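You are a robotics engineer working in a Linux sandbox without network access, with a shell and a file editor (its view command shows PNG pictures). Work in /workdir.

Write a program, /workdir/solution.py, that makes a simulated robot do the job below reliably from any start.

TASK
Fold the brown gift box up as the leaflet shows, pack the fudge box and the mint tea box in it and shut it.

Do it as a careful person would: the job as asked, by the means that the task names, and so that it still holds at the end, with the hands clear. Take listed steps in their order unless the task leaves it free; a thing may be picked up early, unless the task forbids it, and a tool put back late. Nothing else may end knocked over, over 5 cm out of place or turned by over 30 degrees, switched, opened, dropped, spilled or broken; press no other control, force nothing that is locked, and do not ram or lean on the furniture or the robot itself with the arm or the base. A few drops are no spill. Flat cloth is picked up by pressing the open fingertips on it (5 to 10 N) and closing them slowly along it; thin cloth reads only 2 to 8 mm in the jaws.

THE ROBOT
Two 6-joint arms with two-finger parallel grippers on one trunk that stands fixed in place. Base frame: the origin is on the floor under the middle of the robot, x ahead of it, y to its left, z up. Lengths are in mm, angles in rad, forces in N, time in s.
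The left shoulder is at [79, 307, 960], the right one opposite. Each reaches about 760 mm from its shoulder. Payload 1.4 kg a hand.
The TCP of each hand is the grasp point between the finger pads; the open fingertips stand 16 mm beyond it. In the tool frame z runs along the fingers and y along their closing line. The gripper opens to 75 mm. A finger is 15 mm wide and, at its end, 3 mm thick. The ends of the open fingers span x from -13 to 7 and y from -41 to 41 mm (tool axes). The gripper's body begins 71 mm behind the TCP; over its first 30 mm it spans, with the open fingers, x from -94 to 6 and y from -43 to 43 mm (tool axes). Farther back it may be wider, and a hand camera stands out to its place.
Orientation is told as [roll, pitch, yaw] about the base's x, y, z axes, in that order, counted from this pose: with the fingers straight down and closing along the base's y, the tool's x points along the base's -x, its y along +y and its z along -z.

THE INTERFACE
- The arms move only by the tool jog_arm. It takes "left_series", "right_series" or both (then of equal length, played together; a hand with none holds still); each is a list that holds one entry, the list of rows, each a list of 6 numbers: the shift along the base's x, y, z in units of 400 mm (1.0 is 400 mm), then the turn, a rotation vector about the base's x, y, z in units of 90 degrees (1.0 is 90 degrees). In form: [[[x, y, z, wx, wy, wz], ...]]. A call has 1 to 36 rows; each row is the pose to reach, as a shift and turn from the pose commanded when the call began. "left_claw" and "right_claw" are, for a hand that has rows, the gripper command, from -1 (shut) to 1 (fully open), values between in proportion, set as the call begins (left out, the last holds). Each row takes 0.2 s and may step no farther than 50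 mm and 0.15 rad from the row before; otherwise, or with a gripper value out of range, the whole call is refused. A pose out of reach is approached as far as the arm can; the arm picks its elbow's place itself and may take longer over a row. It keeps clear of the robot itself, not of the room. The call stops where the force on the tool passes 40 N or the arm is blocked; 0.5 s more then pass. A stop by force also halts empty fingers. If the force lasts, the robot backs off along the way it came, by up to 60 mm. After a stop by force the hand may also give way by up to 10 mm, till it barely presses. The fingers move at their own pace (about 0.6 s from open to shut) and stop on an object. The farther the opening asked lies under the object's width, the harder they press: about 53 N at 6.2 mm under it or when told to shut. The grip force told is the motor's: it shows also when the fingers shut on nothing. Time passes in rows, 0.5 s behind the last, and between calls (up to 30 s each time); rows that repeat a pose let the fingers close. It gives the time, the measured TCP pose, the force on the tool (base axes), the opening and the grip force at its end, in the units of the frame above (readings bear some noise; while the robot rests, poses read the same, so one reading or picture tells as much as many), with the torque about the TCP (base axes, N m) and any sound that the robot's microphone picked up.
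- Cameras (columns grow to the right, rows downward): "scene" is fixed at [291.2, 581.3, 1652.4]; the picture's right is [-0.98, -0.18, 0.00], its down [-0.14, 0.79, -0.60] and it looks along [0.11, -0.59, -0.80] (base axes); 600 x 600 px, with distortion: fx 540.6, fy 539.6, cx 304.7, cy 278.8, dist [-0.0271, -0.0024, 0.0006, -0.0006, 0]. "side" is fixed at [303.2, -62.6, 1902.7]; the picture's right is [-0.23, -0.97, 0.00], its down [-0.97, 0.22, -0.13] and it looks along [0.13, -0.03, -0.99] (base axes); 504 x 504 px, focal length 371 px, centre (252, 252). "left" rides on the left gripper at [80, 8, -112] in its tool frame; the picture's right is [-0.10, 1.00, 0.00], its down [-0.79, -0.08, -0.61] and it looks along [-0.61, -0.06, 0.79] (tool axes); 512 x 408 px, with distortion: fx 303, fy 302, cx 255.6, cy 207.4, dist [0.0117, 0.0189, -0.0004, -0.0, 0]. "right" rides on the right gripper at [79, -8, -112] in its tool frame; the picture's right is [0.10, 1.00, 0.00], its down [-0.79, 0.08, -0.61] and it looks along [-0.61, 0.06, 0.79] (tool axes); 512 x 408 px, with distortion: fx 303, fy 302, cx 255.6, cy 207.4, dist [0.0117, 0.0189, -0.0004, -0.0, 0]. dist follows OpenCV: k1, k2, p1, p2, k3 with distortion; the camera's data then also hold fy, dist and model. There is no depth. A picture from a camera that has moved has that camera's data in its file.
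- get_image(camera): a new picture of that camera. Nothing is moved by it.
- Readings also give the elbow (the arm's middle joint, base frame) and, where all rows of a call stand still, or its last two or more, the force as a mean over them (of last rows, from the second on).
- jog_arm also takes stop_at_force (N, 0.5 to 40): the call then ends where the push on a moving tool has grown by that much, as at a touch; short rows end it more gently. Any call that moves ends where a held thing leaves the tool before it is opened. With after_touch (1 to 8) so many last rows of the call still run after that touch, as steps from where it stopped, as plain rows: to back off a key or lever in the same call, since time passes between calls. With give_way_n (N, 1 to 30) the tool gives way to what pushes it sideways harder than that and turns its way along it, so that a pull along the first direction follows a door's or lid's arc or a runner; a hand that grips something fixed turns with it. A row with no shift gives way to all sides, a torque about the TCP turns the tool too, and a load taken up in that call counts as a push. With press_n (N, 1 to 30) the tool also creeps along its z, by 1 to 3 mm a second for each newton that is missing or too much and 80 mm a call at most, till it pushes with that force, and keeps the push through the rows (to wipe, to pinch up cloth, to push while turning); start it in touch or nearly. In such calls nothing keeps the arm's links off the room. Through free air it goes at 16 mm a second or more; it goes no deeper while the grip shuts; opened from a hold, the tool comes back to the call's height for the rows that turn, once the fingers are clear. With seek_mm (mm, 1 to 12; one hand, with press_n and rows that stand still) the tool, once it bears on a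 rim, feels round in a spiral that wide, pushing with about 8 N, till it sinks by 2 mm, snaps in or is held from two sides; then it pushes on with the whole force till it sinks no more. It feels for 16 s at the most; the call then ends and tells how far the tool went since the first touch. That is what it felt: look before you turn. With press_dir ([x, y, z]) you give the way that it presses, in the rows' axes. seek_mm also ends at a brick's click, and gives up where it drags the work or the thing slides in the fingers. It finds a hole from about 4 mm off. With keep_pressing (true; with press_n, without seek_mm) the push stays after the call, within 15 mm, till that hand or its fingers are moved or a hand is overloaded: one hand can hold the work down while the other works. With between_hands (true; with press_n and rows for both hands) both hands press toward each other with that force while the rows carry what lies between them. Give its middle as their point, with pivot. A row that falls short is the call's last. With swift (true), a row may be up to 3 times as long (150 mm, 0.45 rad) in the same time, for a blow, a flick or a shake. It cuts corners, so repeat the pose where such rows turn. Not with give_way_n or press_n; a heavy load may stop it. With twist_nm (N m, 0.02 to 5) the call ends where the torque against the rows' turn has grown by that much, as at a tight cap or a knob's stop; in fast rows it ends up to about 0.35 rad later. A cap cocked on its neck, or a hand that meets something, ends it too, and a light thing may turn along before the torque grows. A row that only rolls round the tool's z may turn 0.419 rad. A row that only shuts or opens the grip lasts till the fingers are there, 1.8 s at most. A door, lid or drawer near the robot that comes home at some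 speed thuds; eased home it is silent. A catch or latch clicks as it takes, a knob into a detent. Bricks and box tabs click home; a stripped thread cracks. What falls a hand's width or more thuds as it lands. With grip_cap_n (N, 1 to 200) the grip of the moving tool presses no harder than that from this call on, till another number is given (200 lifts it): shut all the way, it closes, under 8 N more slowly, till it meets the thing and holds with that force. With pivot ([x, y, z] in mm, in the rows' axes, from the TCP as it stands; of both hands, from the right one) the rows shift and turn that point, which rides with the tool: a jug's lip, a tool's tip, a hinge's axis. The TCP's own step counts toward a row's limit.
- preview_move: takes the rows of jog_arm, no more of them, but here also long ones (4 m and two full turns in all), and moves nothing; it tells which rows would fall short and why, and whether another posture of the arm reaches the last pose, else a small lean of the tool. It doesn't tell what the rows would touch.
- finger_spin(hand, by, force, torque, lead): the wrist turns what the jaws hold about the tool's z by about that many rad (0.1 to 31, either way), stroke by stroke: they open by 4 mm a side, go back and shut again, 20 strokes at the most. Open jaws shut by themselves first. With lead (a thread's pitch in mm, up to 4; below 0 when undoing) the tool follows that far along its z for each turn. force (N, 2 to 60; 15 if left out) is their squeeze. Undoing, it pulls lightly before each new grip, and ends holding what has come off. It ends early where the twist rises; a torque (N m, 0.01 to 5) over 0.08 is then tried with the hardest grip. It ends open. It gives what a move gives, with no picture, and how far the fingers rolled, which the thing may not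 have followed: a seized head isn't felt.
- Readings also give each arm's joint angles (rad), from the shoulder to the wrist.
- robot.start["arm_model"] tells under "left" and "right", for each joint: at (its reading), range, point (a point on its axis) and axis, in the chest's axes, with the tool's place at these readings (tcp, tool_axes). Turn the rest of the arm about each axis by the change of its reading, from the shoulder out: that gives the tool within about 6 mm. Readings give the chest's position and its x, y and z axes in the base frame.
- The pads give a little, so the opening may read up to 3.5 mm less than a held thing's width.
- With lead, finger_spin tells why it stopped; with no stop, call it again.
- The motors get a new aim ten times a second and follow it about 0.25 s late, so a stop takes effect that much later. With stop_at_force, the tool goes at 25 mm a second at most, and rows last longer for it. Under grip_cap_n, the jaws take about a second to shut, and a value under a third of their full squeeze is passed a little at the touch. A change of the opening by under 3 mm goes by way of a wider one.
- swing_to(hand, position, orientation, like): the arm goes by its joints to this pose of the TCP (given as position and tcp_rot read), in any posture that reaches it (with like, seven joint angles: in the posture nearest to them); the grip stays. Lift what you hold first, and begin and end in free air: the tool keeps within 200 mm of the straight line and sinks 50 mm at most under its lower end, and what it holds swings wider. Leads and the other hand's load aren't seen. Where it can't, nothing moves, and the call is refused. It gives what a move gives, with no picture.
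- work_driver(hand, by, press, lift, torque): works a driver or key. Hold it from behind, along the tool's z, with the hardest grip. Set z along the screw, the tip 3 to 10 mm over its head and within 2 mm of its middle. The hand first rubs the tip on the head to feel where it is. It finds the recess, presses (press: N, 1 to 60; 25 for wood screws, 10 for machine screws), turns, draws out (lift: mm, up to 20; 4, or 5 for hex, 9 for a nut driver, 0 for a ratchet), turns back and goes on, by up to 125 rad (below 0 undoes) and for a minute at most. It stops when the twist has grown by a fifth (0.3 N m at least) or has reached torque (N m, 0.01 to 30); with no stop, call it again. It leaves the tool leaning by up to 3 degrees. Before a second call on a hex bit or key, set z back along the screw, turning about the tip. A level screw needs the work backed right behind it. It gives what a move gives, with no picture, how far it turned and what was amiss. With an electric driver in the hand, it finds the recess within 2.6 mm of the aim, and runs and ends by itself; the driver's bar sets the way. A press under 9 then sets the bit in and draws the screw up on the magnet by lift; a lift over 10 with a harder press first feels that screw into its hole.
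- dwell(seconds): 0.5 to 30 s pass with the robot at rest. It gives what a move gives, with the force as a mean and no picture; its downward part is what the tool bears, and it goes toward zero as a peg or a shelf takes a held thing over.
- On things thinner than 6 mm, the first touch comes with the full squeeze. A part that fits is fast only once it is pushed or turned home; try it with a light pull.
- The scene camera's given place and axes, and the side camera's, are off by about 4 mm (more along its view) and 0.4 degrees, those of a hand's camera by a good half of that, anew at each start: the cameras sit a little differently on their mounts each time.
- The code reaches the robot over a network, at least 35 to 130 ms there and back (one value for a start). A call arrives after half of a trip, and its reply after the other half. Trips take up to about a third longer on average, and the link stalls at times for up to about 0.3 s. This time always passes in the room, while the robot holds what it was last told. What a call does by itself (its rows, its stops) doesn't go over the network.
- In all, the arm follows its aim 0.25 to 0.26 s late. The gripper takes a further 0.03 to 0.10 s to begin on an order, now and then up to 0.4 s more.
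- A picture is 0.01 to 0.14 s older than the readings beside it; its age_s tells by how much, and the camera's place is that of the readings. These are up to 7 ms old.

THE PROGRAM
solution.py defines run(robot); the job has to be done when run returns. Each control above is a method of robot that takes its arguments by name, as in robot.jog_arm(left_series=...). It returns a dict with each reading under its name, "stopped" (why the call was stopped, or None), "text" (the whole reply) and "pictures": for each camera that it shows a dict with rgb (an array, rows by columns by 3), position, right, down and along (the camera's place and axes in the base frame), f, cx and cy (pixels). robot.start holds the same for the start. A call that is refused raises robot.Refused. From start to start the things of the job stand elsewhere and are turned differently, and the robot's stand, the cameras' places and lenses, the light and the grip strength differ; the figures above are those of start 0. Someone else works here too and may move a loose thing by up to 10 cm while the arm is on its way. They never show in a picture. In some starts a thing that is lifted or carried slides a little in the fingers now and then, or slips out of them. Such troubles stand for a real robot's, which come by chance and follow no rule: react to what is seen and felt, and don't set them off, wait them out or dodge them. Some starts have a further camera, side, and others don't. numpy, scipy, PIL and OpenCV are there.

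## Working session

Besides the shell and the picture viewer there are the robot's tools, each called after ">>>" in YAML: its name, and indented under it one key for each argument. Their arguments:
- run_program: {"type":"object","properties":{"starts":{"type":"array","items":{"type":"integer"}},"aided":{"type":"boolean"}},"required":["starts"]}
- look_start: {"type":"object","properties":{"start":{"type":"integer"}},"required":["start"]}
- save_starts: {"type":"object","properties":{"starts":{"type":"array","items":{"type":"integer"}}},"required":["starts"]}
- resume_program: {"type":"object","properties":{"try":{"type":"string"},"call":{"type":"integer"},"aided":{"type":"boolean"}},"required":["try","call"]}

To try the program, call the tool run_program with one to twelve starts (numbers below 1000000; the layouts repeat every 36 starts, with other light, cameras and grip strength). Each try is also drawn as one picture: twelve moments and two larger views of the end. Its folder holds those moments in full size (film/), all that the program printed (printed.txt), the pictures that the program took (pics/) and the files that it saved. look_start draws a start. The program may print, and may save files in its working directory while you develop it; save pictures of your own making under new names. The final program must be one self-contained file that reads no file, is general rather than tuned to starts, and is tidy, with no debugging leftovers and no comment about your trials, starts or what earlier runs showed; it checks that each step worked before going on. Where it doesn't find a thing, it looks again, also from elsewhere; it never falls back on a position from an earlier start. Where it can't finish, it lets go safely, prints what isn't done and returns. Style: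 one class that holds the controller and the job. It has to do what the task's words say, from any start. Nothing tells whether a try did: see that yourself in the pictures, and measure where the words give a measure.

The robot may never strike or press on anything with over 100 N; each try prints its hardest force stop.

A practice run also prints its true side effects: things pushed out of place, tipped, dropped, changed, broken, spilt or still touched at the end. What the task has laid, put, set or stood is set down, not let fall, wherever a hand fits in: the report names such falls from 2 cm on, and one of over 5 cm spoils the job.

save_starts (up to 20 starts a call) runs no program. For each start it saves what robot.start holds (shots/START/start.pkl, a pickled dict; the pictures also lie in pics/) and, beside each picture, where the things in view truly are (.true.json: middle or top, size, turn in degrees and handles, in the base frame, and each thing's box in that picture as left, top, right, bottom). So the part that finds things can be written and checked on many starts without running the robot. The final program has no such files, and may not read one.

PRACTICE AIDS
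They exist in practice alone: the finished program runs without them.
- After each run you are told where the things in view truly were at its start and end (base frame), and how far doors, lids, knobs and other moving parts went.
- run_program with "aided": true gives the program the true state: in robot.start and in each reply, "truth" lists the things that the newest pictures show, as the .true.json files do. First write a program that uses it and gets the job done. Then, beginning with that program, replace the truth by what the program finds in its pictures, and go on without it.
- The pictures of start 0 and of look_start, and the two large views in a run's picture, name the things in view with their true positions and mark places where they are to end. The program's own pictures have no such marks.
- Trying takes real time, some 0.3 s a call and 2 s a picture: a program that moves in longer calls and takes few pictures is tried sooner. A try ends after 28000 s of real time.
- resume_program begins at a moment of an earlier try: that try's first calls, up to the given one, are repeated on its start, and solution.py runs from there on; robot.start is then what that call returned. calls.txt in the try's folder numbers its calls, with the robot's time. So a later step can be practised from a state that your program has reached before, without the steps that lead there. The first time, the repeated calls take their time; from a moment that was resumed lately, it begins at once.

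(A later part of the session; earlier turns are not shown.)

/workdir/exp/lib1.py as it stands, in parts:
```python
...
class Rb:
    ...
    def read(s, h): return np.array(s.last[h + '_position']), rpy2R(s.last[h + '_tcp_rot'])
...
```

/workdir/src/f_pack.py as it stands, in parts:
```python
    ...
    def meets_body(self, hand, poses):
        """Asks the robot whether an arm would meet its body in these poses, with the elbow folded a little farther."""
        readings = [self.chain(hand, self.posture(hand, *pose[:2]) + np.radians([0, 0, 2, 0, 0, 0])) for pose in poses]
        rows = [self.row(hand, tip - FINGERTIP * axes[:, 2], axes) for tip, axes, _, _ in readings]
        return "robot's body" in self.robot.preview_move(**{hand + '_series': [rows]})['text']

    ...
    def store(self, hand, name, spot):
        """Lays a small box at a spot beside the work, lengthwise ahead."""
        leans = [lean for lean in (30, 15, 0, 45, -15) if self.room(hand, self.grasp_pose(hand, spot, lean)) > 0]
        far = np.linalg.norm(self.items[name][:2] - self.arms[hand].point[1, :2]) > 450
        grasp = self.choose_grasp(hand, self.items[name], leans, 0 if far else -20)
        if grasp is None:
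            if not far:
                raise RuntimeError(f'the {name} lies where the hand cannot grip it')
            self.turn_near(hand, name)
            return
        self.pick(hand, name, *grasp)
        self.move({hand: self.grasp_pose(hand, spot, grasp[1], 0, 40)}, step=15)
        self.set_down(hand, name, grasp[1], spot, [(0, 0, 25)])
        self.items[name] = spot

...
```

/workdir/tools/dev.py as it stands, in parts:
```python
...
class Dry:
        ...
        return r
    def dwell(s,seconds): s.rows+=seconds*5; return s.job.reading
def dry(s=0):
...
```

```bash
cd /workdir && head -14 runs/089_start64/dev.txt; echo; tail -n +15 runs/089_start64/dev.txt | grep -v 'direct.*\[0\] \[\]' ; grep -c 'direct.*\[0\] \[\]' runs/089_start64/dev.txt
```

```text
   #2 NOTE ['every row is in reach']
r [ 250. -340.  -45.] store (-45, -15, 42) [] [0]
   #3 NOTE ["right hand would fall short: row 2 (row 2: the arm would meet the robot's body; short by 5.0 mm and 0.0 rad; another posture of the arm reaches the last pose)"]
   #4 NOTE ['every row is in reach']
r [ 236. -504.  -81.] store (-81, 0, 23) [1] [0]
   #5 NOTE ['every row is in reach']
r [ 272. -233.   82.] direct (82, 30, 33) [0] []
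   #6 NOTE ['every row is in reach']
r [ 267. -459.  -67.] direct (-67, 30, 20) [0] []
   #7 NOTE ['every row is in reach']
r [ 273. -235.   61.] direct (61, 30, 12) [0] []
   #8 NOTE ['every row is in reach']
l [209. 333.  -4.] store (-4, -15, 5) [] [0]
   #9 NOTE ['every row is in reach']

r [ 247. -374.  -35.] store (-35, -15, 35) [] [0]
   #10 NOTE ['every row is in reach']
r [ 326. -395.    0.] store (0, 0, 59) [] [0]
   #11 NOTE ['every row is in reach']
r [ 261. -462.  -34.] store (-34, -15, 28) [] [0]
   #12 NOTE ['every row is in reach']
   #13 NOTE ['every row is in reach']
   #14 NOTE ['every row is in reach']
   #15 NOTE ['every row is in reach']
l [284. 217.  22.] store (22, -15, 40) [] [0]
   #16 NOTE ['every row is in reach']
   #17 NOTE ["left hand would fall short: row 3 (row 3: the arm would meet the robot's body; short by 56.0 mm and 0.0 rad; no clear posture reaches the last pose from here; it does with the tool turned by [-0.209, 0.14, 0.0] rad about the base axes)"]
   #18 NOTE ['every row is in reach']
l [276. 301.  57.] store (57, 0, 48) [1] [0]
   #19 NOTE ['every row is in reach']
l [220. 404.  41.] store (41, -15, 17) [] [0]
   #20 NOTE ['every row is in reach']
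l [252. 219. -41.] store (-41, -15, 39) [] [0]
   #21 NOTE ['every row is in reach']
   #22 NOTE ['every row is in reach']
l [333. 428. -14.] store (-14, 0, 58) [] [0]
   #23 NOTE ['every row is in reach']
   #24 NOTE ['every row is in reach']
l [319. 264. -28.] store (-28, 0, 62) [] [0]
   #25 NOTE ['every row is in reach']
   #26 NOTE ['every row is in reach']
l [295. 514.  -5.] store (-5, 0, 32) [] [0]
   #27 NOTE ['every row is in reach']
   #28 NOTE ['every row is in reach']
l [257. 501.  32.] store (32, -15, 23) [] [0]
   #29 NOTE ['every row is in reach']
   #30 NOTE ['every row is in reach']
   #31 NOTE ["left hand would fall short: row 3 (row 3: the arm would meet the robot's body; short by 51.0 mm and 0.0 rad; another posture of the arm reaches the last pose)"]
   #32 NOTE ['every row is in reach']
l [335. 503.  20.] store (20, 15, 44) [1] [0]
   #33 NOTE ['every row is in reach']
   #34 NOTE ['every row is in reach']
   #35 NOTE ['every row is in reach']
l [223. 213.  36.] store (36, -15, 17) [] [0]
   #36 NOTE ['every row is in reach']
   #37 NOTE ['every row is in reach']
l [317. 531.  17.] store (17, 0, 46) [] [0]
   #38 NOTE ['every row is in reach']
   #39 NOTE ['every row is in reach']
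l [247. 262.  19.] store (19, -15, 30) [] [0]
   #40 NOTE ['every row is in reach']
l [227. 207.  60.] store (60, -15, 30) [] [0]
   #41 NOTE ['every row is in reach']
l [223. 353.  -2.] store (-2, -15, 12) [] [0]
   #42 NOTE ['every row is in reach']
   #43 NOTE ['every row is in reach']
   #44 NOTE ['every row is in reach']
   #45 NOTE ['every row is in reach']
   #46 NOTE ["left hand would fall short: row 3 (row 3: the arm would meet the robot's body; short by 56.0 mm and 0.0 rad; no clear posture reaches the last pose from here; it does with the tool turned by [-0.209, 0.157, 0.0] rad about the base axes)"]
   #47 NOTE ['every row is in reach']
l [288. 515.  51.] store (51, 0, 53) [1] [0]
   #48 NOTE ["left hand would fall short: row 1, 2, 3 (row 1: the arm would meet the robot's body; short by 23.0 mm and 0.052 rad; no clear posture reaches the last pose from here)"]
l [194. 301. -88.] store None [] [1]
   #49 NOTE ['every row is in reach']
   #50 NOTE ['every row is in reach']
   #51 NOTE ['every row is in reach']
l [206. 332. -24.] store (-24, -15, 6) [] [0]
   #52 NOTE ['every row is in reach']
   #53 NOTE ['every row is in reach']
l [259. 350. -36.] store (-36, -15, 46) [] [0]
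   #54 NOTE ['every row is in reach']
   #55 NOTE ['every row is in reach']
   #56 NOTE ['every row is in reach']
   #57 NOTE ['every row is in reach']
l [251. 355.  30.] store (30, -15, 37) [] [0]
   #58 NOTE ['every row is in reach']
   #59 NOTE ['every row is in reach']
l [207. 532.  21.] store (21, -15, 6) [] [0]
   #60 NOTE ['every row is in reach']
l [218. 287.  22.] store (22, -15, 11) [] [0]
   #61 NOTE ['every row is in reach']
   #62 NOTE ['every row is in reach']
   #63 NOTE ['every row is in reach']
l [324. 531.  19.] store (19, 0, 44) [] [0]
   #64 NOTE ['every row is in reach']
   #65 NOTE ['every row is in reach']
   #66 NOTE ['every row is in reach']
   #67 NOTE ['every row is in reach']
l [191. 508.  31.] store (31, -15, 3) [] [0]
   #68 NOTE ['every row is in reach']
l [258. 288.  -6.] store (-6, -15, 38) [] [0]
   #69 NOTE ['every row is in reach']
   #70 NOTE ['every row is in reach']
   #71 NOTE ['left hand would fall short: row 1, 2, 3 (row 1: joint 6 at its end (1 is at the shoulder); short by 108.0 mm and 2.601 rad; another posture of the arm reaches the last pose)']
   #72 NOTE ["left hand would fall short: row 3 (row 3: the arm would meet the robot's body; short by 46.0 mm and 0.0 rad; another posture of the arm reaches the last pose)"]
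   #73 NOTE ['every row is in reach']
l [345. 400.  23.] store (23, 15, 56) [1] [0]
   #74 NOTE ['every row is in reach']
   #75 NOTE ['every row is in reach']
l [241. 333.  12.] store (12, -15, 24) [] [0]
   #76 NOTE ['every row is in reach']
   #77 NOTE ['every row is in reach']
   #78 NOTE ["left hand would fall short: row 3 (row 3: the arm would meet the robot's body; short by 54.0 mm and 0.0 rad; another posture of the arm reaches the last pose)"]
   #79 NOTE ['every row is in reach']
l [329. 300.  27.] store (27, 15, 44) [1] [0]
   #80 NOTE ['every row is in reach']
   #81 NOTE ['every row is in reach']
   #82 NOTE ['every row is in reach']
   #83 NOTE ['every row is in reach']
r [ 255. -222.   59.] store (59, -15, 42) [] [0]
   #84 NOTE ['every row is in reach']
   #85 NOTE ['every row is in reach']
   #86 NOTE ['every row is in reach']
   #87 NOTE ['every row is in reach']
   #88 NOTE ['every row is in reach']
   #89 NOTE ['every row is in reach']
r [ 270. -359.  -26.] store (-26, -15, 36) [] [0]
   #90 NOTE ['every row is in reach']
r [ 253. -361.  -57.] store (-57, -15, 44) [] [0]
   #91 NOTE ['every row is in reach']
   #92 NOTE ['every row is in reach']
   #93 NOTE ['every row is in reach']
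   #94 NOTE ['every row is in reach']
   #95 NOTE ['every row is in reach']
r [ 241. -347.   18.] store (18, -15, 25) [] [0]
   #96 NOTE ['every row is in reach']
   #97 NOTE ['every row is in reach']
r [ 271. -404.  -12.] store (-12, -15, 34) [] [0]
   #98 NOTE ["right hand would fall short: row 3 (row 3: the arm would meet the robot's body; short by 60.0 mm and 0.0 rad; no clear posture reaches the last pose from here; it does with the tool turned by [-0.122, 0.192, -0.14] rad about the base axes)"]
   #99 NOTE ['every row is in reach']
r [ 266. -222.  -60.] store (-60, 0, 42) [1] [0]
   #100 NOTE ['every row is in reach']
   #101 NOTE ['every row is in reach']
r [ 205. -412.   -1.] store (-1, -15, 4) [] [0]
   #102 NOTE ['every row is in reach']
r [ 270. -379.  -14.] store (-14, -15, 35) [] [0]
   #103 NOTE ['every row is in reach']
   #104 NOTE ['every row is in reach']
   #105 NOTE ['every row is in reach']
   #106 NOTE ['every row is in reach']
r [ 243. -261.  -35.] store (-35, -15, 31) [] [0]
   #107 NOTE ['every row is in reach']
   #108 NOTE ['every row is in reach']
   #109 NOTE ['every row is in reach']
r [ 209. -298.  -32.] store (-32, -15, 8) [] [0]
   #110 NOTE ['every row is in reach']
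r [ 250. -451.  -58.] store (-58, -15, 33) [] [0]
   #111 NOTE ['every row is in reach']
r [ 289. -219.   46.] store (46, 0, 50) [] [0]
   #112 NOTE ['every row is in reach']
   #113 NOTE ["right hand would fall short: row 2, 3 (row 2: the arm would meet the robot's body; short by 35.0 mm and 0.017 rad; no clear posture reaches the last pose from here; it does with the tool turned by [-0.052, 0.506, -0.105] rad about the base axes)"]
   #114 NOTE ["right hand would fall short: row 1, 2, 3 (row 1: the arm would meet the robot's body; short by 17.0 mm and 0.052 rad; no clear posture reaches the last pose from here)"]
r [ 197. -310.   50.] store None [] [1, 1]
   #115 NOTE ['every row is in reach']
   #116 NOTE ["right hand would fall short: row 3 (row 3: the arm would meet the robot's body; short by 23.0 mm and 0.0 rad; no clear posture reaches the last pose from here; it does with the tool turned by [-0.175, 0.175, 0.07] rad about the base axes)"]
   #117 NOTE ["right hand would fall short: row 1, 2, 3 (row 1: the arm would meet the robot's body; short by 8.0 mm and 0.07 rad; no clear posture reaches the last pose from here; it does with the tool turned by [-0.384, 0.367, 0.017] rad about the base axes)"]
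r [ 207. -378.  -44.] store None [] [1, 1]
   #118 NOTE ['every row is in reach']
   #119 NOTE ['every row is in reach']
   #120 NOTE ['every row is in reach']
   #121 NOTE ['every row is in reach']
   #122 NOTE ['every row is in reach']
   #123 NOTE ['every row is in reach']
   #124 NOTE ['every row is in reach']
r [ 230. -477.   34.] store (34, -15, 21) [] [0]
   #125 NOTE ['every row is in reach']
   #126 NOTE ['right hand would fall short: row 1, 2, 3 (row 1: joint 6 at its end (1 is at the shoulder); short by 129.0 mm and 2.635 rad; another posture of the arm reaches the last pose)']
   #127 NOTE ['every row is in reach']
   #128 NOTE ['every row is in reach']
r [ 292. -354.   40.] store (40, 0, 47) [] [0]
   #129 NOTE ['every row is in reach']
   #130 NOTE ['every row is in reach']
   #131 NOTE ['every row is in reach']
   #132 NOTE ["right hand would fall short: row 3 (row 3: the arm would meet the robot's body; short by 54.0 mm and 0.0 rad; another posture of the arm reaches the last pose)"]
   #133 NOTE ['every row is in reach']
r [ 303. -325.  -46.] store (-46, 0, 63) [1] [0]
   #134 NOTE ["right hand would fall short: row 2, 3 (row 2: the arm would meet the robot's body; short by 15.0 mm and 0.0 rad; no clear posture reaches the last pose from here; it does with the tool turned by [-0.175, 0.489, -0.087] rad about the base axes)"]
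   #135 NOTE ["right hand would fall short: row 1, 2, 3 (row 1: the arm would meet the robot's body; short by 9.0 mm and 0.017 rad; no clear posture reaches the last pose from here)"]
r [ 208. -361.   63.] store None [] [1, 1]
   #136 NOTE ['every row is in reach']
   #137 NOTE ['every row is in reach']
   #138 NOTE ['every row is in reach']
r [ 311. -503.  -31.] store (-31, 0, 52) [] [0]
   #139 NOTE ['every row is in reach']
r [ 220. -448.  -71.] store (-71, -15, 19) [] [0]
   #140 NOTE ['every row is in reach']
   #141 NOTE ['every row is in reach']
r [ 207. -385.   32.] store (32, -15, 7) [] [0]
   #142 NOTE ['every row is in reach']
r [ 233. -407.  -64.] store (-64, -15, 35) [] [0]
   #143 NOTE ['every row is in reach']
r [ 290. -324.   22.] store (22, -15, 37) [] [0]
   #144 NOTE ['every row is in reach']
r [ 233. -263.   51.] store (51, -15, 30) [] [0]
   #145 NOTE ['every row is in reach']
   #146 NOTE ['every row is in reach']
77
```

```bash
cd /workdir && sed -i 's/leans, 0 if far else -20)/leans, 0 if far else -10)/' src/f_pack.py && python3 - <<'E'
import re
s=open('/workdir/tools/dev.py').read()
if 'preview_move' not in s:
    s=s.replace("    def dwell(s,seconds): s.rows","    def preview_move(s,**kw): return {'text':''}\n    def dwell(s,seconds): s.rows")
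    open('/workdir/tools/dev.py','w').write(s)
E
python3 /tmp/d5.py 1 5 14 23 28 32 && python3 tools/final.py && cp -r src /tmp/src_090 && cp solution.py /tmp/final_090.py
```

```text
1 f[536 290 -54]->[500 425] D[358  35  25] |
5 m[ 481 -359   46]->[ 500 -425] D[408   1  -1] D[358  35  25] | f[693 220 -70]->[500 325] near f[675 220 -22]->[500 325]
14 D[358  35  25] | f[209 333  -4]->[380 325] m[ 247 -374  -35]->[ 380 -365]
23 f[680 230 -62]->[500 425] near f[662 230 -20]->[500 425] D[358  35  25] |
28 D[290 110 -85] D[290 110 -46] D[290 110  -8] D[290 110  30] D[355  60  30] | m[ 250 -340  -45]->[ 380 -345]
32 m[ 296 -254    6]->[ 380 -425] D[358  35  25] | f[636 338  76]->[500 345] near
1740 lines, longest 120 , over 125: 0
```

>>> run_program:
  starts: [72,75,77,78,79,83,95,100,104,106]

```text
start 72: the program ran to its end; ended at 884 s after 560 calls; force stops 0; side effects: none; picture: runs/090_start72/film.png
truly, at the start (base frame, mm): brown gift box middle [412.0, -100.0, 741.0], turned -86.0 degrees; fudge box middle [576.0, 158.0, 750.0], turned 102.0 degrees; brown gift box inside top [416.0, -99.0, 743.0], turned -86.0 degrees; mint tea box middle [464.0, -472.0, 750.0], turned 11.0 degrees; brown gift box right front ear middle [325.0, -234.0, 741.0], turned to -0.0 degrees (shut 90.0, open 0.0); brown gift box right outer wall middle [421.0, -235.0, 741.0], turned to 0.0 degrees (shut 90.0, open 0.0); brown gift box right wall top middle [423.0, -271.0, 741.0], turned to 0.0 degrees (shut 90.0, open 0.0); brown gift box right inner wall middle [426.0, -306.0, 741.0], turned to 0.0 degrees (shut 90.0, open 0.0); brown gift box front wall middle [316.0, -106.0, 741.0], turned to 0.0 degrees (shut 90.0, open 0.0); brown gift box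 right back ear middle [515.0, -222.0, 741.0], turned to 0.0 degrees (shut 90.0, open 0.0); brown gift box back wall middle [508.0, -93.0, 741.0], turned to -0.0 degrees (shut 90.0, open 0.0); brown gift box right lid wing middle [612.0, -203.0, 741.0], turned to 0.0 degrees (shut 90.0, open 0.0); brown gift box left front ear middle [308.0, 22.0, 741.0], turned to -0.0 degrees (shut 90.0, open 0.0); brown gift box left outer wall middle [403.0, 36.0, 741.0], turned to 0.0 degrees (shut 90.0, open 0.0); brown gift box lid middle [603.0, -87.0, 741.0], turned to -0.0 degrees (shut 90.0, open 0.0); brown gift box left inner wall middle [398.0, 107.0, 741.0], turned to 0.0 degrees (shut 90.0, open 0.0)
truly, at the end (base frame, mm): brown gift box middle [411.0, -5.0, 741.0], turned -92.0 degrees; brown gift box right wall top middle [408.0, -106.0, 807.0], turned to 85.5 degrees (shut 90.0, open 0.0); brown gift box left wall top middle [414.0, 95.0, 807.0], turned to 80.1 degrees (shut 90.0, open 0.0); brown gift box left front ear middle [375.0, 96.0, 775.0], turned to 89.6 degrees (shut 90.0, open 0.0); brown gift box right outer wall middle [408.0, -109.0, 774.0], turned to 89.6 degrees (shut 90.0, open 0.0); brown gift box right front ear middle [370.0, -104.0, 775.0], turned to 89.6 degrees (shut 90.0, open 0.0); brown gift box left outer wall middle [414.0, 98.0, 774.0], turned to 89.7 degrees (shut 90.0, open 0.0); brown gift box right inner wall middle [408.0, -102.0, 775.0], turned to 93.9 degrees (shut 90.0, open 0.0); brown gift box right lid wing middle [408.0, -98.0, 780.0], turned to 89.1 degrees (shut 90.0, open 0.0); brown gift box left inner wall middle [414.0, 91.0, 776.0], turned to 99.2 degrees (shut 90.0, open 0.0); brown gift box lid middle [411.0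, -5.0, 804.0], turned to 90.9 degrees (shut 90.0, open 0.0); brown gift box front wall middle [344.0, -3.0, 774.0], turned to 84.5 degrees (shut 90.0, open 0.0); brown gift box tuck flap middle [349.0, -4.0, 773.0], turned to 88.6 degrees (shut 90.0, open 0.0); box leaflet middle [739.0, -442.0, 873.0], turned -107.0 degrees; brown gift box back wall middle [474.0, -7.0, 774.0], turned to 91.2 degrees (shut 90.0, open 0.0)
truly, parts that move: brown gift box right front ear turns from 90 (shut) to 0 (open) degrees: -0 at the start, -20.2 to 158.2 on the way, 89.6 at the end; brown gift box right outer wall turns from 90 (shut) to 0 (open) degrees: 0 at the start, -0.1 to 90.6 on the way, 89.6 at the end; brown gift box right wall top turns from 90 (shut) to 0 (open) degrees: 0 at the start, -1.1 to 88.1 on the way, 85.5 at the end; brown gift box right inner wall turns from 90 (shut) to 0 (open) degrees: 0 at the start, 0 to 132.6 on the way, 93.9 at the end; brown gift box front wall turns from 90 (shut) to 0 (open) degrees: 0 at the start, 0 to 143.8 on the way, 84.5 at the end; brown gift box right back ear turns from 90 (shut) to 0 (open) degrees: 0 at the start, -19 to 148.7 on the way, 89.6 at the end; brown gift box back wall turns from 90 (shut) to 0 (open) degrees: -0 at the start, -0.1 to 144.4 on the way, 91.2 at the end; brown gift box right lid wing turns from 90 (shut) to 0 (open) degrees: 0 at the start, -2.2 to 153.5 on the way, 89.1 at the end
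The gift box is packed and shut.

start 75: the program ran to its end; ended at 903 s after 578 calls; force stops 0; side effects: none; picture: runs/090_start75/film.png
truly, at the start (base frame, mm): brown gift box middle [298.0, 146.0, 741.0], turned -105.0 degrees; fudge box middle [479.0, 410.0, 750.0], turned -79.0 degrees; brown gift box inside top [302.0, 145.0, 743.0], turned -105.0 degrees; mint tea box middle [450.0, -286.0, 750.0], turned 29.0 degrees; brown gift box left inner wall middle [352.0, 346.0, 741.0], turned to 0.0 degrees (shut 90.0, open 0.0); brown gift box left wall top middle [343.0, 312.0, 741.0], turned to 0.0 degrees (shut 90.0, open 0.0); brown gift box left outer wall middle [333.0, 277.0, 741.0], turned to 0.0 degrees (shut 90.0, open 0.0); brown gift box left back ear middle [424.0, 245.0, 741.0], turned to 0.0 degrees (shut 90.0, open 0.0); brown gift box left front ear middle [240.0, 295.0, 741.0], turned to -0.0 degrees (shut 90.0, open 0.0); brown gift box left lid wing middle [514.0, 208.0, 741.0], turned to 0.0 degrees (shut 90.0, open 0.0); brown gift box back wall middle [391.0, 121.0, 741.0], turned to -0.0 degrees (shut 90.0, open 0.0); brown gift box front wall middle [205.0, 171.0, 741.0], turned to 0.0 degrees (shut 90.0, open 0.0); brown gift box lid middle [483.0, 96.0, 741.0], turned to -0.0 degrees (shut 90.0, open 0.0); brown gift box tuck flap middle [571.0, 72.0, 741.0], turned to -0.0 degrees (shut 90.0, open 0.0); brown gift box right outer wall middle [263.0, 15.0, 741.0], turned to 0.0 degrees (shut 90.0, open 0.0); brown gift box right back ear middle [356.0, -3.0, 741.0], turned to 0.0 degrees (shut 90.0, open 0.0)
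truly, at the end (base frame, mm): brown gift box middle [413.0, -6.0, 741.0], turned -91.0 degrees; brown gift box right wall top middle [411.0, -106.0, 807.0], turned to 78.4 degrees (shut 90.0, open 0.0); brown gift box left wall top middle [415.0, 94.0, 807.0], turned to 83.8 degrees (shut 90.0, open 0.0); brown gift box right outer wall middle [411.0, -109.0, 774.0], turned to 89.7 degrees (shut 90.0, open 0.0); brown gift box right front ear middle [374.0, -105.0, 774.0], turned to 89.6 degrees (shut 90.0, open 0.0); brown gift box right inner wall middle [411.0, -102.0, 776.0], turned to 100.8 degrees (shut 90.0, open 0.0); brown gift box left outer wall middle [415.0, 98.0, 774.0], turned to 89.6 degrees (shut 90.0, open 0.0); brown gift box left inner wall middle [415.0, 91.0, 775.0], turned to 95.6 degrees (shut 90.0, open 0.0); box leaflet middle [673.0, -223.0, 873.0], turned -90.0 degrees; brown gift box lid middle [413.0, -6.0, 804.0], turned to 90.9 degrees (shut 90.0, open 0.0); brown gift box front wall middle [347.0, -4.0, 774.0], turned to 87.4 degrees (shut 90.0, open 0.0); brown gift box tuck flap middle [351.0, -4.0, 773.0], turned to 88.6 degrees (shut 90.0, open 0.0); brown gift box back wall middle [476.0, -7.0, 774.0], turned to 91.2 degrees (shut 90.0, open 0.0)
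truly, parts that move: brown gift box left inner wall turns from 90 (shut) to 0 (open) degrees: 0 at the start, 0 to 130.5 on the way, 95.6 at the end; brown gift box left wall top turns from 90 (shut) to 0 (open) degrees: 0 at the start, -0.2 to 85.1 on the way, 83.8 at the end; brown gift box left outer wall turns from 90 (shut) to 0 (open) degrees: 0 at the start, -1.1 to 90.5 on the way, 89.6 at the end; brown gift box left back ear turns from 90 (shut) to 0 (open) degrees: 0 at the start, -15.6 to 147.5 on the way, 89.5 at the end; brown gift box left front ear turns from 90 (shut) to 0 (open) degrees: -0 at the start, -23.8 to 166.7 on the way, 89.6 at the end; brown gift box left lid wing turns from 90 (shut) to 0 (open) degrees: 0 at the start, -26.7 to 152 on the way, 89.1 at the end; brown gift box back wall turns from 90 (shut) to 0 (open) degrees: -0 at the start, -0.1 to 144.5 on the way, 91.2 at the end; brown gift box front wall turns from 90 (shut) to 0 (open) degrees: 0 at the start, 0 to 145.1 on the way, 87.4 at the end
The gift box is packed and shut.

start 77: the program ran to its end; ended at 916 s after 607 calls; force stops 2, the hardest at 40 N; side effects: none; picture: runs/090_start77/film.png
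truly, at the start (base frame, mm): brown gift box middle [458.0, -34.0, 741.0], turned -117.0 degrees; fudge box middle [693.0, 220.0, 750.0], turned -70.0 degrees; brown gift box inside top [462.0, -36.0, 743.0], turned -117.0 degrees; mint tea box middle [481.0, -359.0, 750.0], turned -134.0 degrees; brown gift box right inner wall middle [365.0, -219.0, 741.0], turned to 0.0 degrees (shut 90.0, open 0.0); brown gift box right wall top middle [381.0, -187.0, 741.0], turned to 0.0 degrees (shut 90.0, open 0.0); brown gift box right outer wall middle [397.0, -155.0, 741.0], turned to 0.0 degrees (shut 90.0, open 0.0); brown gift box left front ear middle [431.0, 124.0, 741.0], turned to -0.0 degrees (shut 90.0, open 0.0); brown gift box right back ear middle [485.0, -192.0, 741.0], turned to 0.0 degrees (shut 90.0, open 0.0)
truly, at the end (base frame, mm): brown gift box middle [408.0, -4.0, 741.0], turned -88.0 degrees; brown gift box left wall top middle [405.0, 96.0, 807.0], turned to 79.1 degrees (shut 90.0, open 0.0); brown gift box right wall top middle [412.0, -104.0, 807.0], turned to 78.9 degrees (shut 90.0, open 0.0); brown gift box left outer wall middle [405.0, 99.0, 774.0], turned to 89.7 degrees (shut 90.0, open 0.0); brown gift box left front ear middle [368.0, 95.0, 775.0], turned to 89.6 degrees (shut 90.0, open 0.0); brown gift box right front ear middle [374.0, -105.0, 775.0], turned to 89.6 degrees (shut 90.0, open 0.0); brown gift box right outer wall middle [412.0, -107.0, 774.0], turned to 89.7 degrees (shut 90.0, open 0.0); brown gift box left inner wall middle [405.0, 92.0, 776.0], turned to 100.1 degrees (shut 90.0, open 0.0); brown gift box left lid wing middle [406.0, 88.0, 780.0], turned to 89.2 degrees (shut 90.0, open 0.0); brown gift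 box right inner wall middle [412.0, -100.0, 776.0], turned to 100.3 degrees (shut 90.0, open 0.0); brown gift box lid middle [409.0, -4.0, 804.0], turned to 90.9 degrees (shut 90.0, open 0.0); brown gift box front wall middle [342.0, -6.0, 774.0], turned to 86.1 degrees (shut 90.0, open 0.0); brown gift box tuck flap middle [347.0, -6.0, 773.0], turned to 88.6 degrees (shut 90.0, open 0.0); brown gift box back wall middle [472.0, -2.0, 774.0], turned to 91.2 degrees (shut 90.0, open 0.0)
truly, parts that move: brown gift box right inner wall turns from 90 (shut) to 0 (open) degrees: 0 at the start, 0 to 136.9 on the way, 100.3 at the end; brown gift box right wall top turns from 90 (shut) to 0 (open) degrees: 0 at the start, -1.2 to 81.4 on the way, 78.9 at the end; brown gift box right outer wall turns from 90 (shut) to 0 (open) degrees: 0 at the start, -0.1 to 90.7 on the way, 89.7 at the end; brown gift box left front ear turns from 90 (shut) to 0 (open) degrees: -0 at the start, -23.9 to 157.7 on the way, 89.6 at the end; brown gift box right back ear turns from 90 (shut) to 0 (open) degrees: 0 at the start, -13 to 152.5 on the way, 89.5 at the end; brown gift box right front ear turns from 90 (shut) to 0 (open) degrees: -0 at the start, -23.9 to 159 on the way, 89.6 at the end; brown gift box right lid wing turns from 90 (shut) to 0 (open) degrees: 0 at the start, 0 to 151.8 on the way, 89.1 at the end; brown gift box left inner wall turns from 90 (shut) to 0 (open) degrees: 0 at the start, 0 to 136.4 on the way, 100.1 at the end
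The gift box is packed and shut.

start 78: the program ran to its end; ended at 937 s after 629 calls; force stops 0; side effects: none; picture: runs/090_start78/film.png
truly, at the start (base frame, mm): brown gift box middle [432.0, 9.0, 741.0], turned -91.0 degrees; fudge box middle [459.0, 365.0, 750.0], turned 72.0 degrees; brown gift box inside top [436.0, 9.0, 743.0], turned -91.0 degrees; mint tea box middle [497.0, -298.0, 750.0], turned 76.0 degrees; brown gift box left front ear middle [339.0, 140.0, 741.0], turned to -0.0 degrees (shut 90.0, open 0.0); brown gift box front wall middle [335.0, 11.0, 741.0], turned to 0.0 degrees (shut 90.0, open 0.0); brown gift box left outer wall middle [434.0, 145.0, 741.0], turned to 0.0 degrees (shut 90.0, open 0.0); brown gift box left wall top middle [435.0, 181.0, 741.0], turned to 0.0 degrees (shut 90.0, open 0.0); brown gift box left inner wall middle [436.0, 216.0, 741.0], turned to 0.0 degrees (shut 90.0, open 0.0); brown gift box left back ear middle [529.0, 136.0, 741.0], turned to 0.0 degrees (shut 90.0, open 0.0); brown gift box right front ear middle [334.0, -118.0, 741.0], turned to -0.0 degrees (shut 90.0, open 0.0); brown gift box back wall middle [528.0, 7.0, 741.0], turned to -0.0 degrees (shut 90.0, open 0.0); brown gift box right outer wall middle [429.0, -127.0, 741.0], turned to 0.0 degrees (shut 90.0, open 0.0); brown gift box right inner wall middle [428.0, -198.0, 741.0], turned to 0.0 degrees (shut 90.0, open 0.0); brown gift box right wall top middle [428.0, -163.0, 741.0], turned to 0.0 degrees (shut 90.0, open 0.0); brown gift box left lid wing middle [627.0, 122.0, 741.0], turned to 0.0 degrees (shut 90.0, open 0.0)
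truly, at the end (base frame, mm): brown gift box middle [309.0, 47.0, 741.0], turned -104.0 degrees; fudge box middle [325.0, 84.0, 753.0], turned -13.0 degrees; brown gift box inside top [313.0, 46.0, 743.0], turned -104.0 degrees; mint tea box middle [309.0, -3.0, 753.0], turned -14.0 degrees; brown gift box left lid wing middle [354.0, 142.0, 859.0], turned to 60.9 degrees (shut 90.0, open 0.0); brown gift box right lid wing middle [306.0, -48.0, 858.0], turned to 87.7 degrees (shut 90.0, open 0.0); brown gift box left wall top middle [333.0, 144.0, 807.0], turned to 88.3 degrees (shut 90.0, open 0.0); brown gift box right wall top middle [286.0, -51.0, 807.0], turned to 79.1 degrees (shut 90.0, open 0.0); brown gift box left outer wall middle [333.0, 147.0, 774.0], turned to 89.6 degrees (shut 90.0, open 0.0); brown gift box right outer wall middle [285.0, -54.0, 774.0], turned to 89.7 degrees (shut 90.0, open 0.0); brown gift box right inner wall middle [287.0, -47.0, 776.0], turned to 100.2 degrees (shut 90.0, open 0.0); brown gift box lid middle [350.0, 37.0, 865.0], turned to 18.3 degrees (shut 90.0, open 0.0); brown gift box tuck flap middle [302.0, 48.0, 920.0], turned to 77.3 degrees (shut 90.0, open 0.0); box leaflet middle [729.0, -324.0, 873.0], turned -103.0 degrees; brown gift box back wall middle [371.0, 32.0, 774.0], turned to 91.2 degrees (shut 90.0, open 0.0); brown gift box front wall middle [247.0, 62.0, 774.0], turned to 89.8 degrees (shut 90.0, open 0.0)
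truly, parts that move: brown gift box left front ear turns from 90 (shut) to 0 (open) degrees: -0 at the start, -22.1 to 166.6 on the way, 89.6 at the end; brown gift box front wall turns from 90 (shut) to 0 (open) degrees: 0 at the start, 0 to 144.5 on the way, 89.8 at the end; brown gift box left outer wall turns from 90 (shut) to 0 (open) degrees: 0 at the start, -0.2 to 90.6 on the way, 89.6 at the end; brown gift box left wall top turns from 90 (shut) to 0 (open) degrees: 0 at the start, -0.2 to 92.1 on the way, 88.3 at the end; brown gift box left inner wall turns from 90 (shut) to 0 (open) degrees: 0 at the start, 0 to 136.7 on the way, 91 at the end; brown gift box left back ear turns from 90 (shut) to 0 (open) degrees: 0 at the start, -16.8 to 153.9 on the way, 89.5 at the end; brown gift box right front ear turns from 90 (shut) to 0 (open) degrees: -0 at the start, -22.1 to 157.7 on the way, 89.6 at the end; brown gift box back wall turns from 90 (shut) to 0 (open) degrees: -0 at the start, -0.1 to 145 on the way, 91.2 at the end
Trouble in the step "tuck the flap in and shut the lid": not folded: lid.
Trouble in the step "tuck the flap in and shut the lid": the left arm cannot reach [288. 251. 870.].
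Trouble in the step "tuck the flap in and shut the lid": the left arm cannot reach [288. 251. 870.].
Trouble in the step "tuck the flap in and shut the lid": the left arm cannot reach [288. 251. 870.].
Trouble in the step "tuck the flap in and shut the lid": the left arm cannot reach [288. 251. 870.].
Not done: tuck the flap in and shut the lid.

start 79: the program ran to its end; ended at 849 s after 560 calls; force stops 1, the hardest at 40 N; side effects: none; picture: runs/090_start79/film.png
truly, at the start (base frame, mm): brown gift box middle [376.0, 72.0, 741.0], turned -70.0 degrees; fudge box middle [448.0, 363.0, 750.0], turned 154.0 degrees; brown gift box inside top [380.0, 73.0, 743.0], turned -70.0 degrees; mint tea box middle [463.0, -243.0, 750.0], turned 102.0 degrees; brown gift box right front ear middle [331.0, -82.0, 741.0], turned to -0.0 degrees (shut 90.0, open 0.0); brown gift box front wall middle [286.0, 39.0, 741.0], turned to 0.0 degrees (shut 90.0, open 0.0); brown gift box right outer wall middle [423.0, -56.0, 741.0], turned to 0.0 degrees (shut 90.0, open 0.0); brown gift box right wall top middle [435.0, -90.0, 741.0], turned to 0.0 degrees (shut 90.0, open 0.0); brown gift box right inner wall middle [447.0, -123.0, 741.0], turned to 0.0 degrees (shut 90.0, open 0.0); brown gift box left front ear middle [242.0, 160.0, 741.0], turned to -0.0 degrees (shut 90.0, open 0.0); brown gift box right back ear middle [510.0, -16.0, 741.0], turned to 0.0 degrees (shut 90.0, open 0.0); brown gift box left inner wall middle [305.0, 266.0, 741.0], turned to 0.0 degrees (shut 90.0, open 0.0); brown gift box back wall middle [467.0, 105.0, 741.0], turned to -0.0 degrees (shut 90.0, open 0.0); brown gift box left outer wall middle [329.0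, 200.0, 741.0], turned to 0.0 degrees (shut 90.0, open 0.0); brown gift box left wall top middle [317.0, 233.0, 741.0], turned to 0.0 degrees (shut 90.0, open 0.0); brown gift box left back ear middle [421.0, 225.0, 741.0], turned to 0.0 degrees (shut 90.0, open 0.0)
truly, at the end (base frame, mm): brown gift box middle [402.0, 8.0, 741.0], turned -92.0 degrees; brown gift box right wall top middle [398.0, -92.0, 807.0], turned to 78.4 degrees (shut 90.0, open 0.0); brown gift box left wall top middle [406.0, 108.0, 807.0], turned to 79.3 degrees (shut 90.0, open 0.0); brown gift box right outer wall middle [398.0, -95.0, 774.0], turned to 89.7 degrees (shut 90.0, open 0.0); brown gift box right inner wall middle [398.0, -88.0, 776.0], turned to 100.9 degrees (shut 90.0, open 0.0); brown gift box left outer wall middle [406.0, 112.0, 774.0], turned to 89.7 degrees (shut 90.0, open 0.0); brown gift box right lid wing middle [398.0, -84.0, 780.0], turned to 89.1 degrees (shut 90.0, open 0.0); brown gift box left inner wall middle [405.0, 105.0, 776.0], turned to 100.0 degrees (shut 90.0, open 0.0); brown gift box left lid wing middle [405.0, 101.0, 780.0], turned to 89.5 degrees (shut 90.0, open 0.0); brown gift box lid middle [402.0, 8.0, 804.0], turned to 90.9 degrees (shut 90.0, open 0.0); box leaflet middle [746.0, -290.0, 873.0], turned -99.0 degrees; brown gift box tuck flap middle [340.0, 11.0, 773.0], turned to 88.6 degrees (shut 90.0, open 0.0); brown gift box front wall middle [336.0, 11.0, 774.0], turned to 87.0 degrees (shut 90.0, open 0.0); brown gift box back wall middle [465.0, 6.0, 774.0], turned to 91.2 degrees (shut 90.0, open 0.0)
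truly, parts that move: brown gift box right front ear turns from 90 (shut) to 0 (open) degrees: -0 at the start, -23 to 163.7 on the way, 89.6 at the end; brown gift box front wall turns from 90 (shut) to 0 (open) degrees: 0 at the start, 0 to 144.8 on the way, 87 at the end; brown gift box right outer wall turns from 90 (shut) to 0 (open) degrees: 0 at the start, -0.2 to 90.9 on the way, 89.7 at the end; brown gift box right wall top turns from 90 (shut) to 0 (open) degrees: 0 at the start, -0.1 to 80.5 on the way, 78.4 at the end; brown gift box right inner wall turns from 90 (shut) to 0 (open) degrees: 0 at the start, -0.1 to 129.7 on the way, 100.9 at the end; brown gift box left front ear turns from 90 (shut) to 0 (open) degrees: -0 at the start, -23 to 162.5 on the way, 89.6 at the end; brown gift box right back ear turns from 90 (shut) to 0 (open) degrees: 0 at the start, -19.3 to 144 on the way, 89.6 at the end; brown gift box left inner wall turns from 90 (shut) to 0 (open) degrees: 0 at the start, 0 to 130.1 on the way, 100 at the end
The gift box is packed and shut.

start 83: the program ran to its end; ended at 891 s after 580 calls; force stops 2, the hardest at 40 N; side effects: none; picture: runs/090_start83/film.png
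truly, at the start (base frame, mm): brown gift box middle [383.0, 59.0, 741.0], turned -99.0 degrees; fudge box middle [418.0, 340.0, 750.0], turned -6.0 degrees; brown gift box inside top [387.0, 59.0, 743.0], turned -99.0 degrees; mint tea box middle [465.0, -266.0, 750.0], turned -53.0 degrees; brown gift box left front ear middle [310.0, 201.0, 741.0], turned to -0.0 degrees (shut 90.0, open 0.0); brown gift box left outer wall middle [405.0, 193.0, 741.0], turned to 0.0 degrees (shut 90.0, open 0.0); brown gift box left wall top middle [411.0, 229.0, 741.0], turned to 0.0 degrees (shut 90.0, open 0.0); brown gift box left inner wall middle [416.0, 264.0, 741.0], turned to 0.0 degrees (shut 90.0, open 0.0); brown gift box front wall middle [288.0, 75.0, 741.0], turned to 0.0 degrees (shut 90.0, open 0.0); brown gift box left back ear middle [498.0, 171.0, 741.0], turned to 0.0 degrees (shut 90.0, open 0.0); brown gift box back wall middle [479.0, 44.0, 741.0], turned to -0.0 degrees (shut 90.0, open 0.0); brown gift box left lid wing middle [592.0, 143.0, 741.0], turned to 0.0 degrees (shut 90.0, open 0.0); brown gift box right front ear middle [269.0, -53.0, 741.0], turned to -0.0 degrees (shut 90.0, open 0.0); brown gift box right inner wall middle [350.0, -145.0, 741.0], turned to 0.0 degrees (shut 90.0, open 0.0); brown gift box right outer wall middle [362.0, -75.0, 741.0], turned to 0.0 degrees (shut 90.0, open 0.0); brown gift box lid middle [572.0, 29.0, 741.0], turned to -0.0 degrees (shut 90.0, open 0.0)
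truly, at the end (base frame, mm): brown gift box middle [402.0, 0.0, 741.0], turned -90.0 degrees; brown gift box right wall top middle [402.0, -100.0, 807.0], turned to 86.3 degrees (shut 90.0, open 0.0); brown gift box left wall top middle [401.0, 101.0, 807.0], turned to 79.9 degrees (shut 90.0, open 0.0); brown gift box right outer wall middle [402.0, -103.0, 774.0], turned to 89.6 degrees (shut 90.0, open 0.0); brown gift box left outer wall middle [401.0, 104.0, 774.0], turned to 89.7 degrees (shut 90.0, open 0.0); brown gift box right inner wall middle [402.0, -96.0, 775.0], turned to 93.1 degrees (shut 90.0, open 0.0); brown gift box left inner wall middle [401.0, 97.0, 776.0], turned to 99.4 degrees (shut 90.0, open 0.0); box leaflet middle [727.0, -303.0, 873.0], turned -99.0 degrees; brown gift box lid middle [402.0, 0.0, 804.0], turned to 90.9 degrees (shut 90.0, open 0.0); brown gift box front wall middle [336.0, 0.0, 774.0], turned to 87.2 degrees (shut 90.0, open 0.0); brown gift box tuck flap middle [340.0, 0.0, 773.0], turned to 88.6 degrees (shut 90.0, open 0.0); brown gift box back wall middle [465.0, 1.0, 774.0], turned to 91.2 degrees (shut 90.0, open 0.0)
truly, parts that move: brown gift box left front ear turns from 90 (shut) to 0 (open) degrees: -0 at the start, -23.5 to 160.8 on the way, 89.6 at the end; brown gift box left outer wall turns from 90 (shut) to 0 (open) degrees: 0 at the start, -0.2 to 90.5 on the way, 89.7 at the end; brown gift box left wall top turns from 90 (shut) to 0 (open) degrees: 0 at the start, -0.4 to 81.2 on the way, 79.9 at the end; brown gift box left inner wall turns from 90 (shut) to 0 (open) degrees: 0 at the start, 0 to 132.2 on the way, 99.4 at the end; brown gift box front wall turns from 90 (shut) to 0 (open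) degrees: 0 at the start, 0 to 145 on the way, 87.2 at the end; brown gift box left back ear turns from 90 (shut) to 0 (open) degrees: 0 at the start, -16.5 to 151.7 on the way, 89.6 at the end; brown gift box back wall turns from 90 (shut) to 0 (open) degrees: -0 at the start, -0.1 to 144.8 on the way, 91.2 at the end; brown gift box left lid wing turns from 90 (shut) to 0 (open) degrees: 0 at the start, -0.1 to 152 on the way, 89.1 at the end
The gift box is packed and shut.

start 95: the program ran to its end; ended at 895 s after 579 calls; force stops 1, the hardest at 40 N; side effects: none; picture: runs/090_start95/film.png
truly, at the start (base frame, mm): brown gift box middle [462.0, 1.0, 741.0], turned -90.0 degrees; fudge box middle [680.0, 230.0, 750.0], turned -62.0 degrees; brown gift box inside top [466.0, 1.0, 743.0], turned -90.0 degrees; mint tea box middle [552.0, -318.0, 750.0], turned 64.0 degrees; brown gift box right front ear middle [365.0, -126.0, 741.0], turned to -0.0 degrees (shut 90.0, open 0.0); brown gift box front wall middle [365.0, 2.0, 741.0], turned to 0.0 degrees (shut 90.0, open 0.0); brown gift box right outer wall middle [460.0, -135.0, 741.0], turned to 0.0 degrees (shut 90.0, open 0.0); brown gift box right wall top middle [460.0, -170.0, 741.0], turned to 0.0 degrees (shut 90.0, open 0.0); brown gift box right inner wall middle [460.0, -206.0, 741.0], turned to 0.0 degrees (shut 90.0, open 0.0); brown gift box right back ear middle [556.0, -128.0, 741.0], turned to 0.0 degrees (shut 90.0, open 0.0); brown gift box left front ear middle [367.0, 131.0, 741.0], turned to -0.0 degrees (shut 90.0, open 0.0); brown gift box back wall middle [558.0, 1.0, 741.0], turned to -0.0 degrees (shut 90.0, open 0.0); brown gift box left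 outer wall middle [463.0, 137.0, 741.0], turned to 0.0 degrees (shut 90.0, open 0.0); brown gift box left inner wall middle [463.0, 209.0, 741.0], turned to 0.0 degrees (shut 90.0, open 0.0); brown gift box left wall top middle [463.0, 173.0, 741.0], turned to 0.0 degrees (shut 90.0, open 0.0); brown gift box right lid wing middle [653.0, -116.0, 741.0], turned to 0.0 degrees (shut 90.0, open 0.0)
truly, at the end (base frame, mm): brown gift box middle [406.0, -9.0, 741.0], turned -90.0 degrees; brown gift box right wall top middle [406.0, -110.0, 807.0], turned to 78.0 degrees (shut 90.0, open 0.0); brown gift box left wall top middle [406.0, 91.0, 807.0], turned to 79.0 degrees (shut 90.0, open 0.0); brown gift box right outer wall middle [406.0, -113.0, 774.0], turned to 89.7 degrees (shut 90.0, open 0.0); brown gift box right front ear middle [368.0, -109.0, 775.0], turned to 89.6 degrees (shut 90.0, open 0.0); brown gift box left outer wall middle [406.0, 94.0, 774.0], turned to 89.7 degrees (shut 90.0, open 0.0); brown gift box left front ear middle [368.0, 91.0, 775.0], turned to 89.6 degrees (shut 90.0, open 0.0); brown gift box right inner wall middle [406.0, -106.0, 776.0], turned to 101.2 degrees (shut 90.0, open 0.0); brown gift box left inner wall middle [406.0, 87.0, 776.0], turned to 100.2 degrees (shut 90.0, open 0.0); brown gift box left lid wing middle [406.0, 83.0, 780.0], turned to 89.8 degrees (shut 90.0, open 0.0); brown gift box lid middle [406.0, -9.0, 804.0], turned to 90.9 degrees (shut 90.0, open 0.0); brown gift box tuck flap middle [344.0, -9.0, 773.0], turned to 88.6 degrees (shut 90.0, open 0.0); brown gift box front wall middle [339.0, -9.0, 774.0], turned to 84.7 degrees (shut 90.0, open 0.0); brown gift box back wall middle [469.0, -9.0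, 774.0], turned to 91.2 degrees (shut 90.0, open 0.0); box leaflet middle [804.0, -320.0, 873.0], turned -92.0 degrees
truly, parts that move: brown gift box right front ear turns from 90 (shut) to 0 (open) degrees: -0 at the start, -23.5 to 163.6 on the way, 89.6 at the end; brown gift box front wall turns from 90 (shut) to 0 (open) degrees: 0 at the start, 0 to 145 on the way, 84.7 at the end; brown gift box right outer wall turns from 90 (shut) to 0 (open) degrees: 0 at the start, -0.2 to 90.7 on the way, 89.7 at the end; brown gift box right wall top turns from 90 (shut) to 0 (open) degrees: 0 at the start, -0.2 to 80.3 on the way, 78 at the end; brown gift box right inner wall turns from 90 (shut) to 0 (open) degrees: 0 at the start, 0 to 134.2 on the way, 101.2 at the end; brown gift box right back ear turns from 90 (shut) to 0 (open) degrees: 0 at the start, -20.5 to 151.5 on the way, 89.6 at the end; brown gift box left front ear turns from 90 (shut) to 0 (open) degrees: -0 at the start, -23.5 to 161.3 on the way, 89.6 at the end; brown gift box back wall turns from 90 (shut) to 0 (open) degrees: -0 at the start, -0.1 to 145 on the way, 91.2 at the end
The gift box is packed and shut.

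start 100: the program ran to its end; ended at 737 s after 513 calls; force stops 0; side effects: none; picture: runs/090_start100/film.png
truly, at the start (base frame, mm): brown gift box middle [356.0, 68.0, 741.0], turned -175.0 degrees; fudge box middle [451.0, 451.0, 750.0], turned 36.0 degrees; brown gift box inside top [356.0, 64.0, 743.0], turned -175.0 degrees; mint tea box middle [250.0, -340.0, 750.0], turned -45.0 degrees; brown gift box front wall middle [347.0, 164.0, 741.0], turned to 0.0 degrees (shut 90.0, open 0.0); brown gift box lid middle [374.0, -122.0, 741.0], turned to 0.0 degrees (shut 90.0, open 0.0); brown gift box right lid wing middle [258.0, -134.0, 741.0], turned to 0.0 degrees (shut 90.0, open 0.0); brown gift box back wall middle [365.0, -28.0, 741.0], turned to -0.0 degrees (shut 90.0, open 0.0); brown gift box right back ear middle [237.0, -39.0, 741.0], turned to 0.0 degrees (shut 90.0, open 0.0); brown gift box tuck flap middle [383.0, -213.0, 741.0], turned to -0.0 degrees (shut 90.0, open 0.0); brown gift box right front ear middle [219.0, 151.0, 741.0], turned to -0.0 degrees (shut 90.0, open 0.0); brown gift box left front ear middle [475.0, 175.0, 741.0], turned to -0.0 degrees (shut 90.0, open 0.0); brown gift box left lid wing middle [490.0, -112.0, 741.0], turned to 0.0 degrees (shut 90.0, open 0.0); brown gift box right outer wall middle [221.0, 55.0, 741.0], turned to -0.0 degrees (shut 90.0, open 0.0); brown gift box left back ear middle [493.0, -14.0, 741.0], turned to 0.0 degrees (shut 90.0, open 0.0); brown gift box left outer wall middle [491.0, 81.0, 741.0], turned to 0.0 degrees (shut 90.0, open 0.0)
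truly, at the end (base frame, mm): brown gift box middle [413.0, -3.0, 741.0], turned -95.0 degrees; fudge box middle [424.0, 38.0, 753.0], turned -6.0 degrees; brown gift box inside top [417.0, -3.0, 743.0], turned -95.0 degrees; mint tea box middle [184.0, -277.0, 750.0], turned -45.0 degrees; brown gift box right lid wing middle [468.0, -125.0, 870.0], turned to 0.1 degrees (shut 90.0, open 0.0); brown gift box left lid wing middle [490.0, 107.0, 870.0], turned to 0.9 degrees (shut 90.0, open 0.0); brown gift box left wall top middle [423.0, 97.0, 807.0], turned to 79.0 degrees (shut 90.0, open 0.0); brown gift box right wall top middle [404.0, -102.0, 807.0], turned to 90.0 degrees (shut 90.0, open 0.0); brown gift box left front ear middle [388.0, 100.0, 773.0], turned to 89.6 degrees (shut 90.0, open 0.0); brown gift box right outer wall middle [404.0, -106.0, 774.0], turned to 89.6 degrees (shut 90.0, open 0.0); brown gift box left outer wall middle [423.0, 100.0, 774.0], turned to 89.7 degrees (shut 90.0, open 0.0); brown gift box left inner wall middle [423.0, 93.0, 776.0], turned to 100.3 degrees (shut 90.0, open 0.0); brown gift box right inner wall middle [404.0, -99.0, 774.0], turned to 89.4 degrees (shut 90.0, open 0.0); brown gift box right back ear middle [439.0, -106.0, 773.0], turned to 89.6 degrees (shut 90.0, open 0.0); brown gift box left back ear middle [458.0, 94.0, 773.0], turned to 89.6 degrees (shut 90.0, open 0.0); box leaflet middle [633.0, -211.0, 873.0], turned -98.0 degrees
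truly, parts that move: brown gift box front wall turns from 90 (shut) to 0 (open) degrees: 0 at the start, -0.3 to 144.5 on the way, 90 at the end; brown gift box lid turns from 90 (shut) to 0 (open) degrees: 0 at the start, -2.2 to 0.8 on the way, -1.1 at the end; brown gift box right lid wing turns from 90 (shut) to 0 (open) degrees: 0 at the start, 0 to 0.3 on the way, 0.1 at the end; brown gift box back wall turns from 90 (shut) to 0 (open) degrees: -0 at the start, -0.1 to 144.4 on the way, 89.6 at the end; brown gift box right back ear turns from 90 (shut) to 0 (open) degrees: 0 at the start, -18.9 to 157.3 on the way, 89.6 at the end; brown gift box tuck flap turns from 90 (shut) to 0 (open) degrees: -0 at the start, -0 to 0.3 on the way, 0.2 at the end; brown gift box right front ear turns from 90 (shut) to 0 (open) degrees: -0 at the start, -22.1 to 158 on the way, 89.6 at the end; brown gift box left front ear turns from 90 (shut) to 0 (open) degrees: -0 at the start, -22.1 to 153.5 on the way, 89.6 at the end
Trouble in the step "fold up the front wall": the arms stopped: out of reach.
Trouble in the step "pack the mint tea box": the mint tea box is no longer where it was.
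Trouble in the step "pack the mint tea box": the mint tea box lies where the hand cannot grip it.
Trouble in the step "pack the mint tea box": the mint tea box lies where the hand cannot grip it.
Trouble in the step "pack the mint tea box": the mint tea box lies where the hand cannot grip it.
Trouble in the step "pack the mint tea box": the mint tea box lies where the hand cannot grip it.
Not done: pack the mint tea box, fold in the left lid wing, fold in the right lid wing, tuck the flap in and shut the lid.

start 104: the program ran to its end; ended at 902 s after 564 calls; force stops 0; side effects: none; picture: runs/090_start104/film.png
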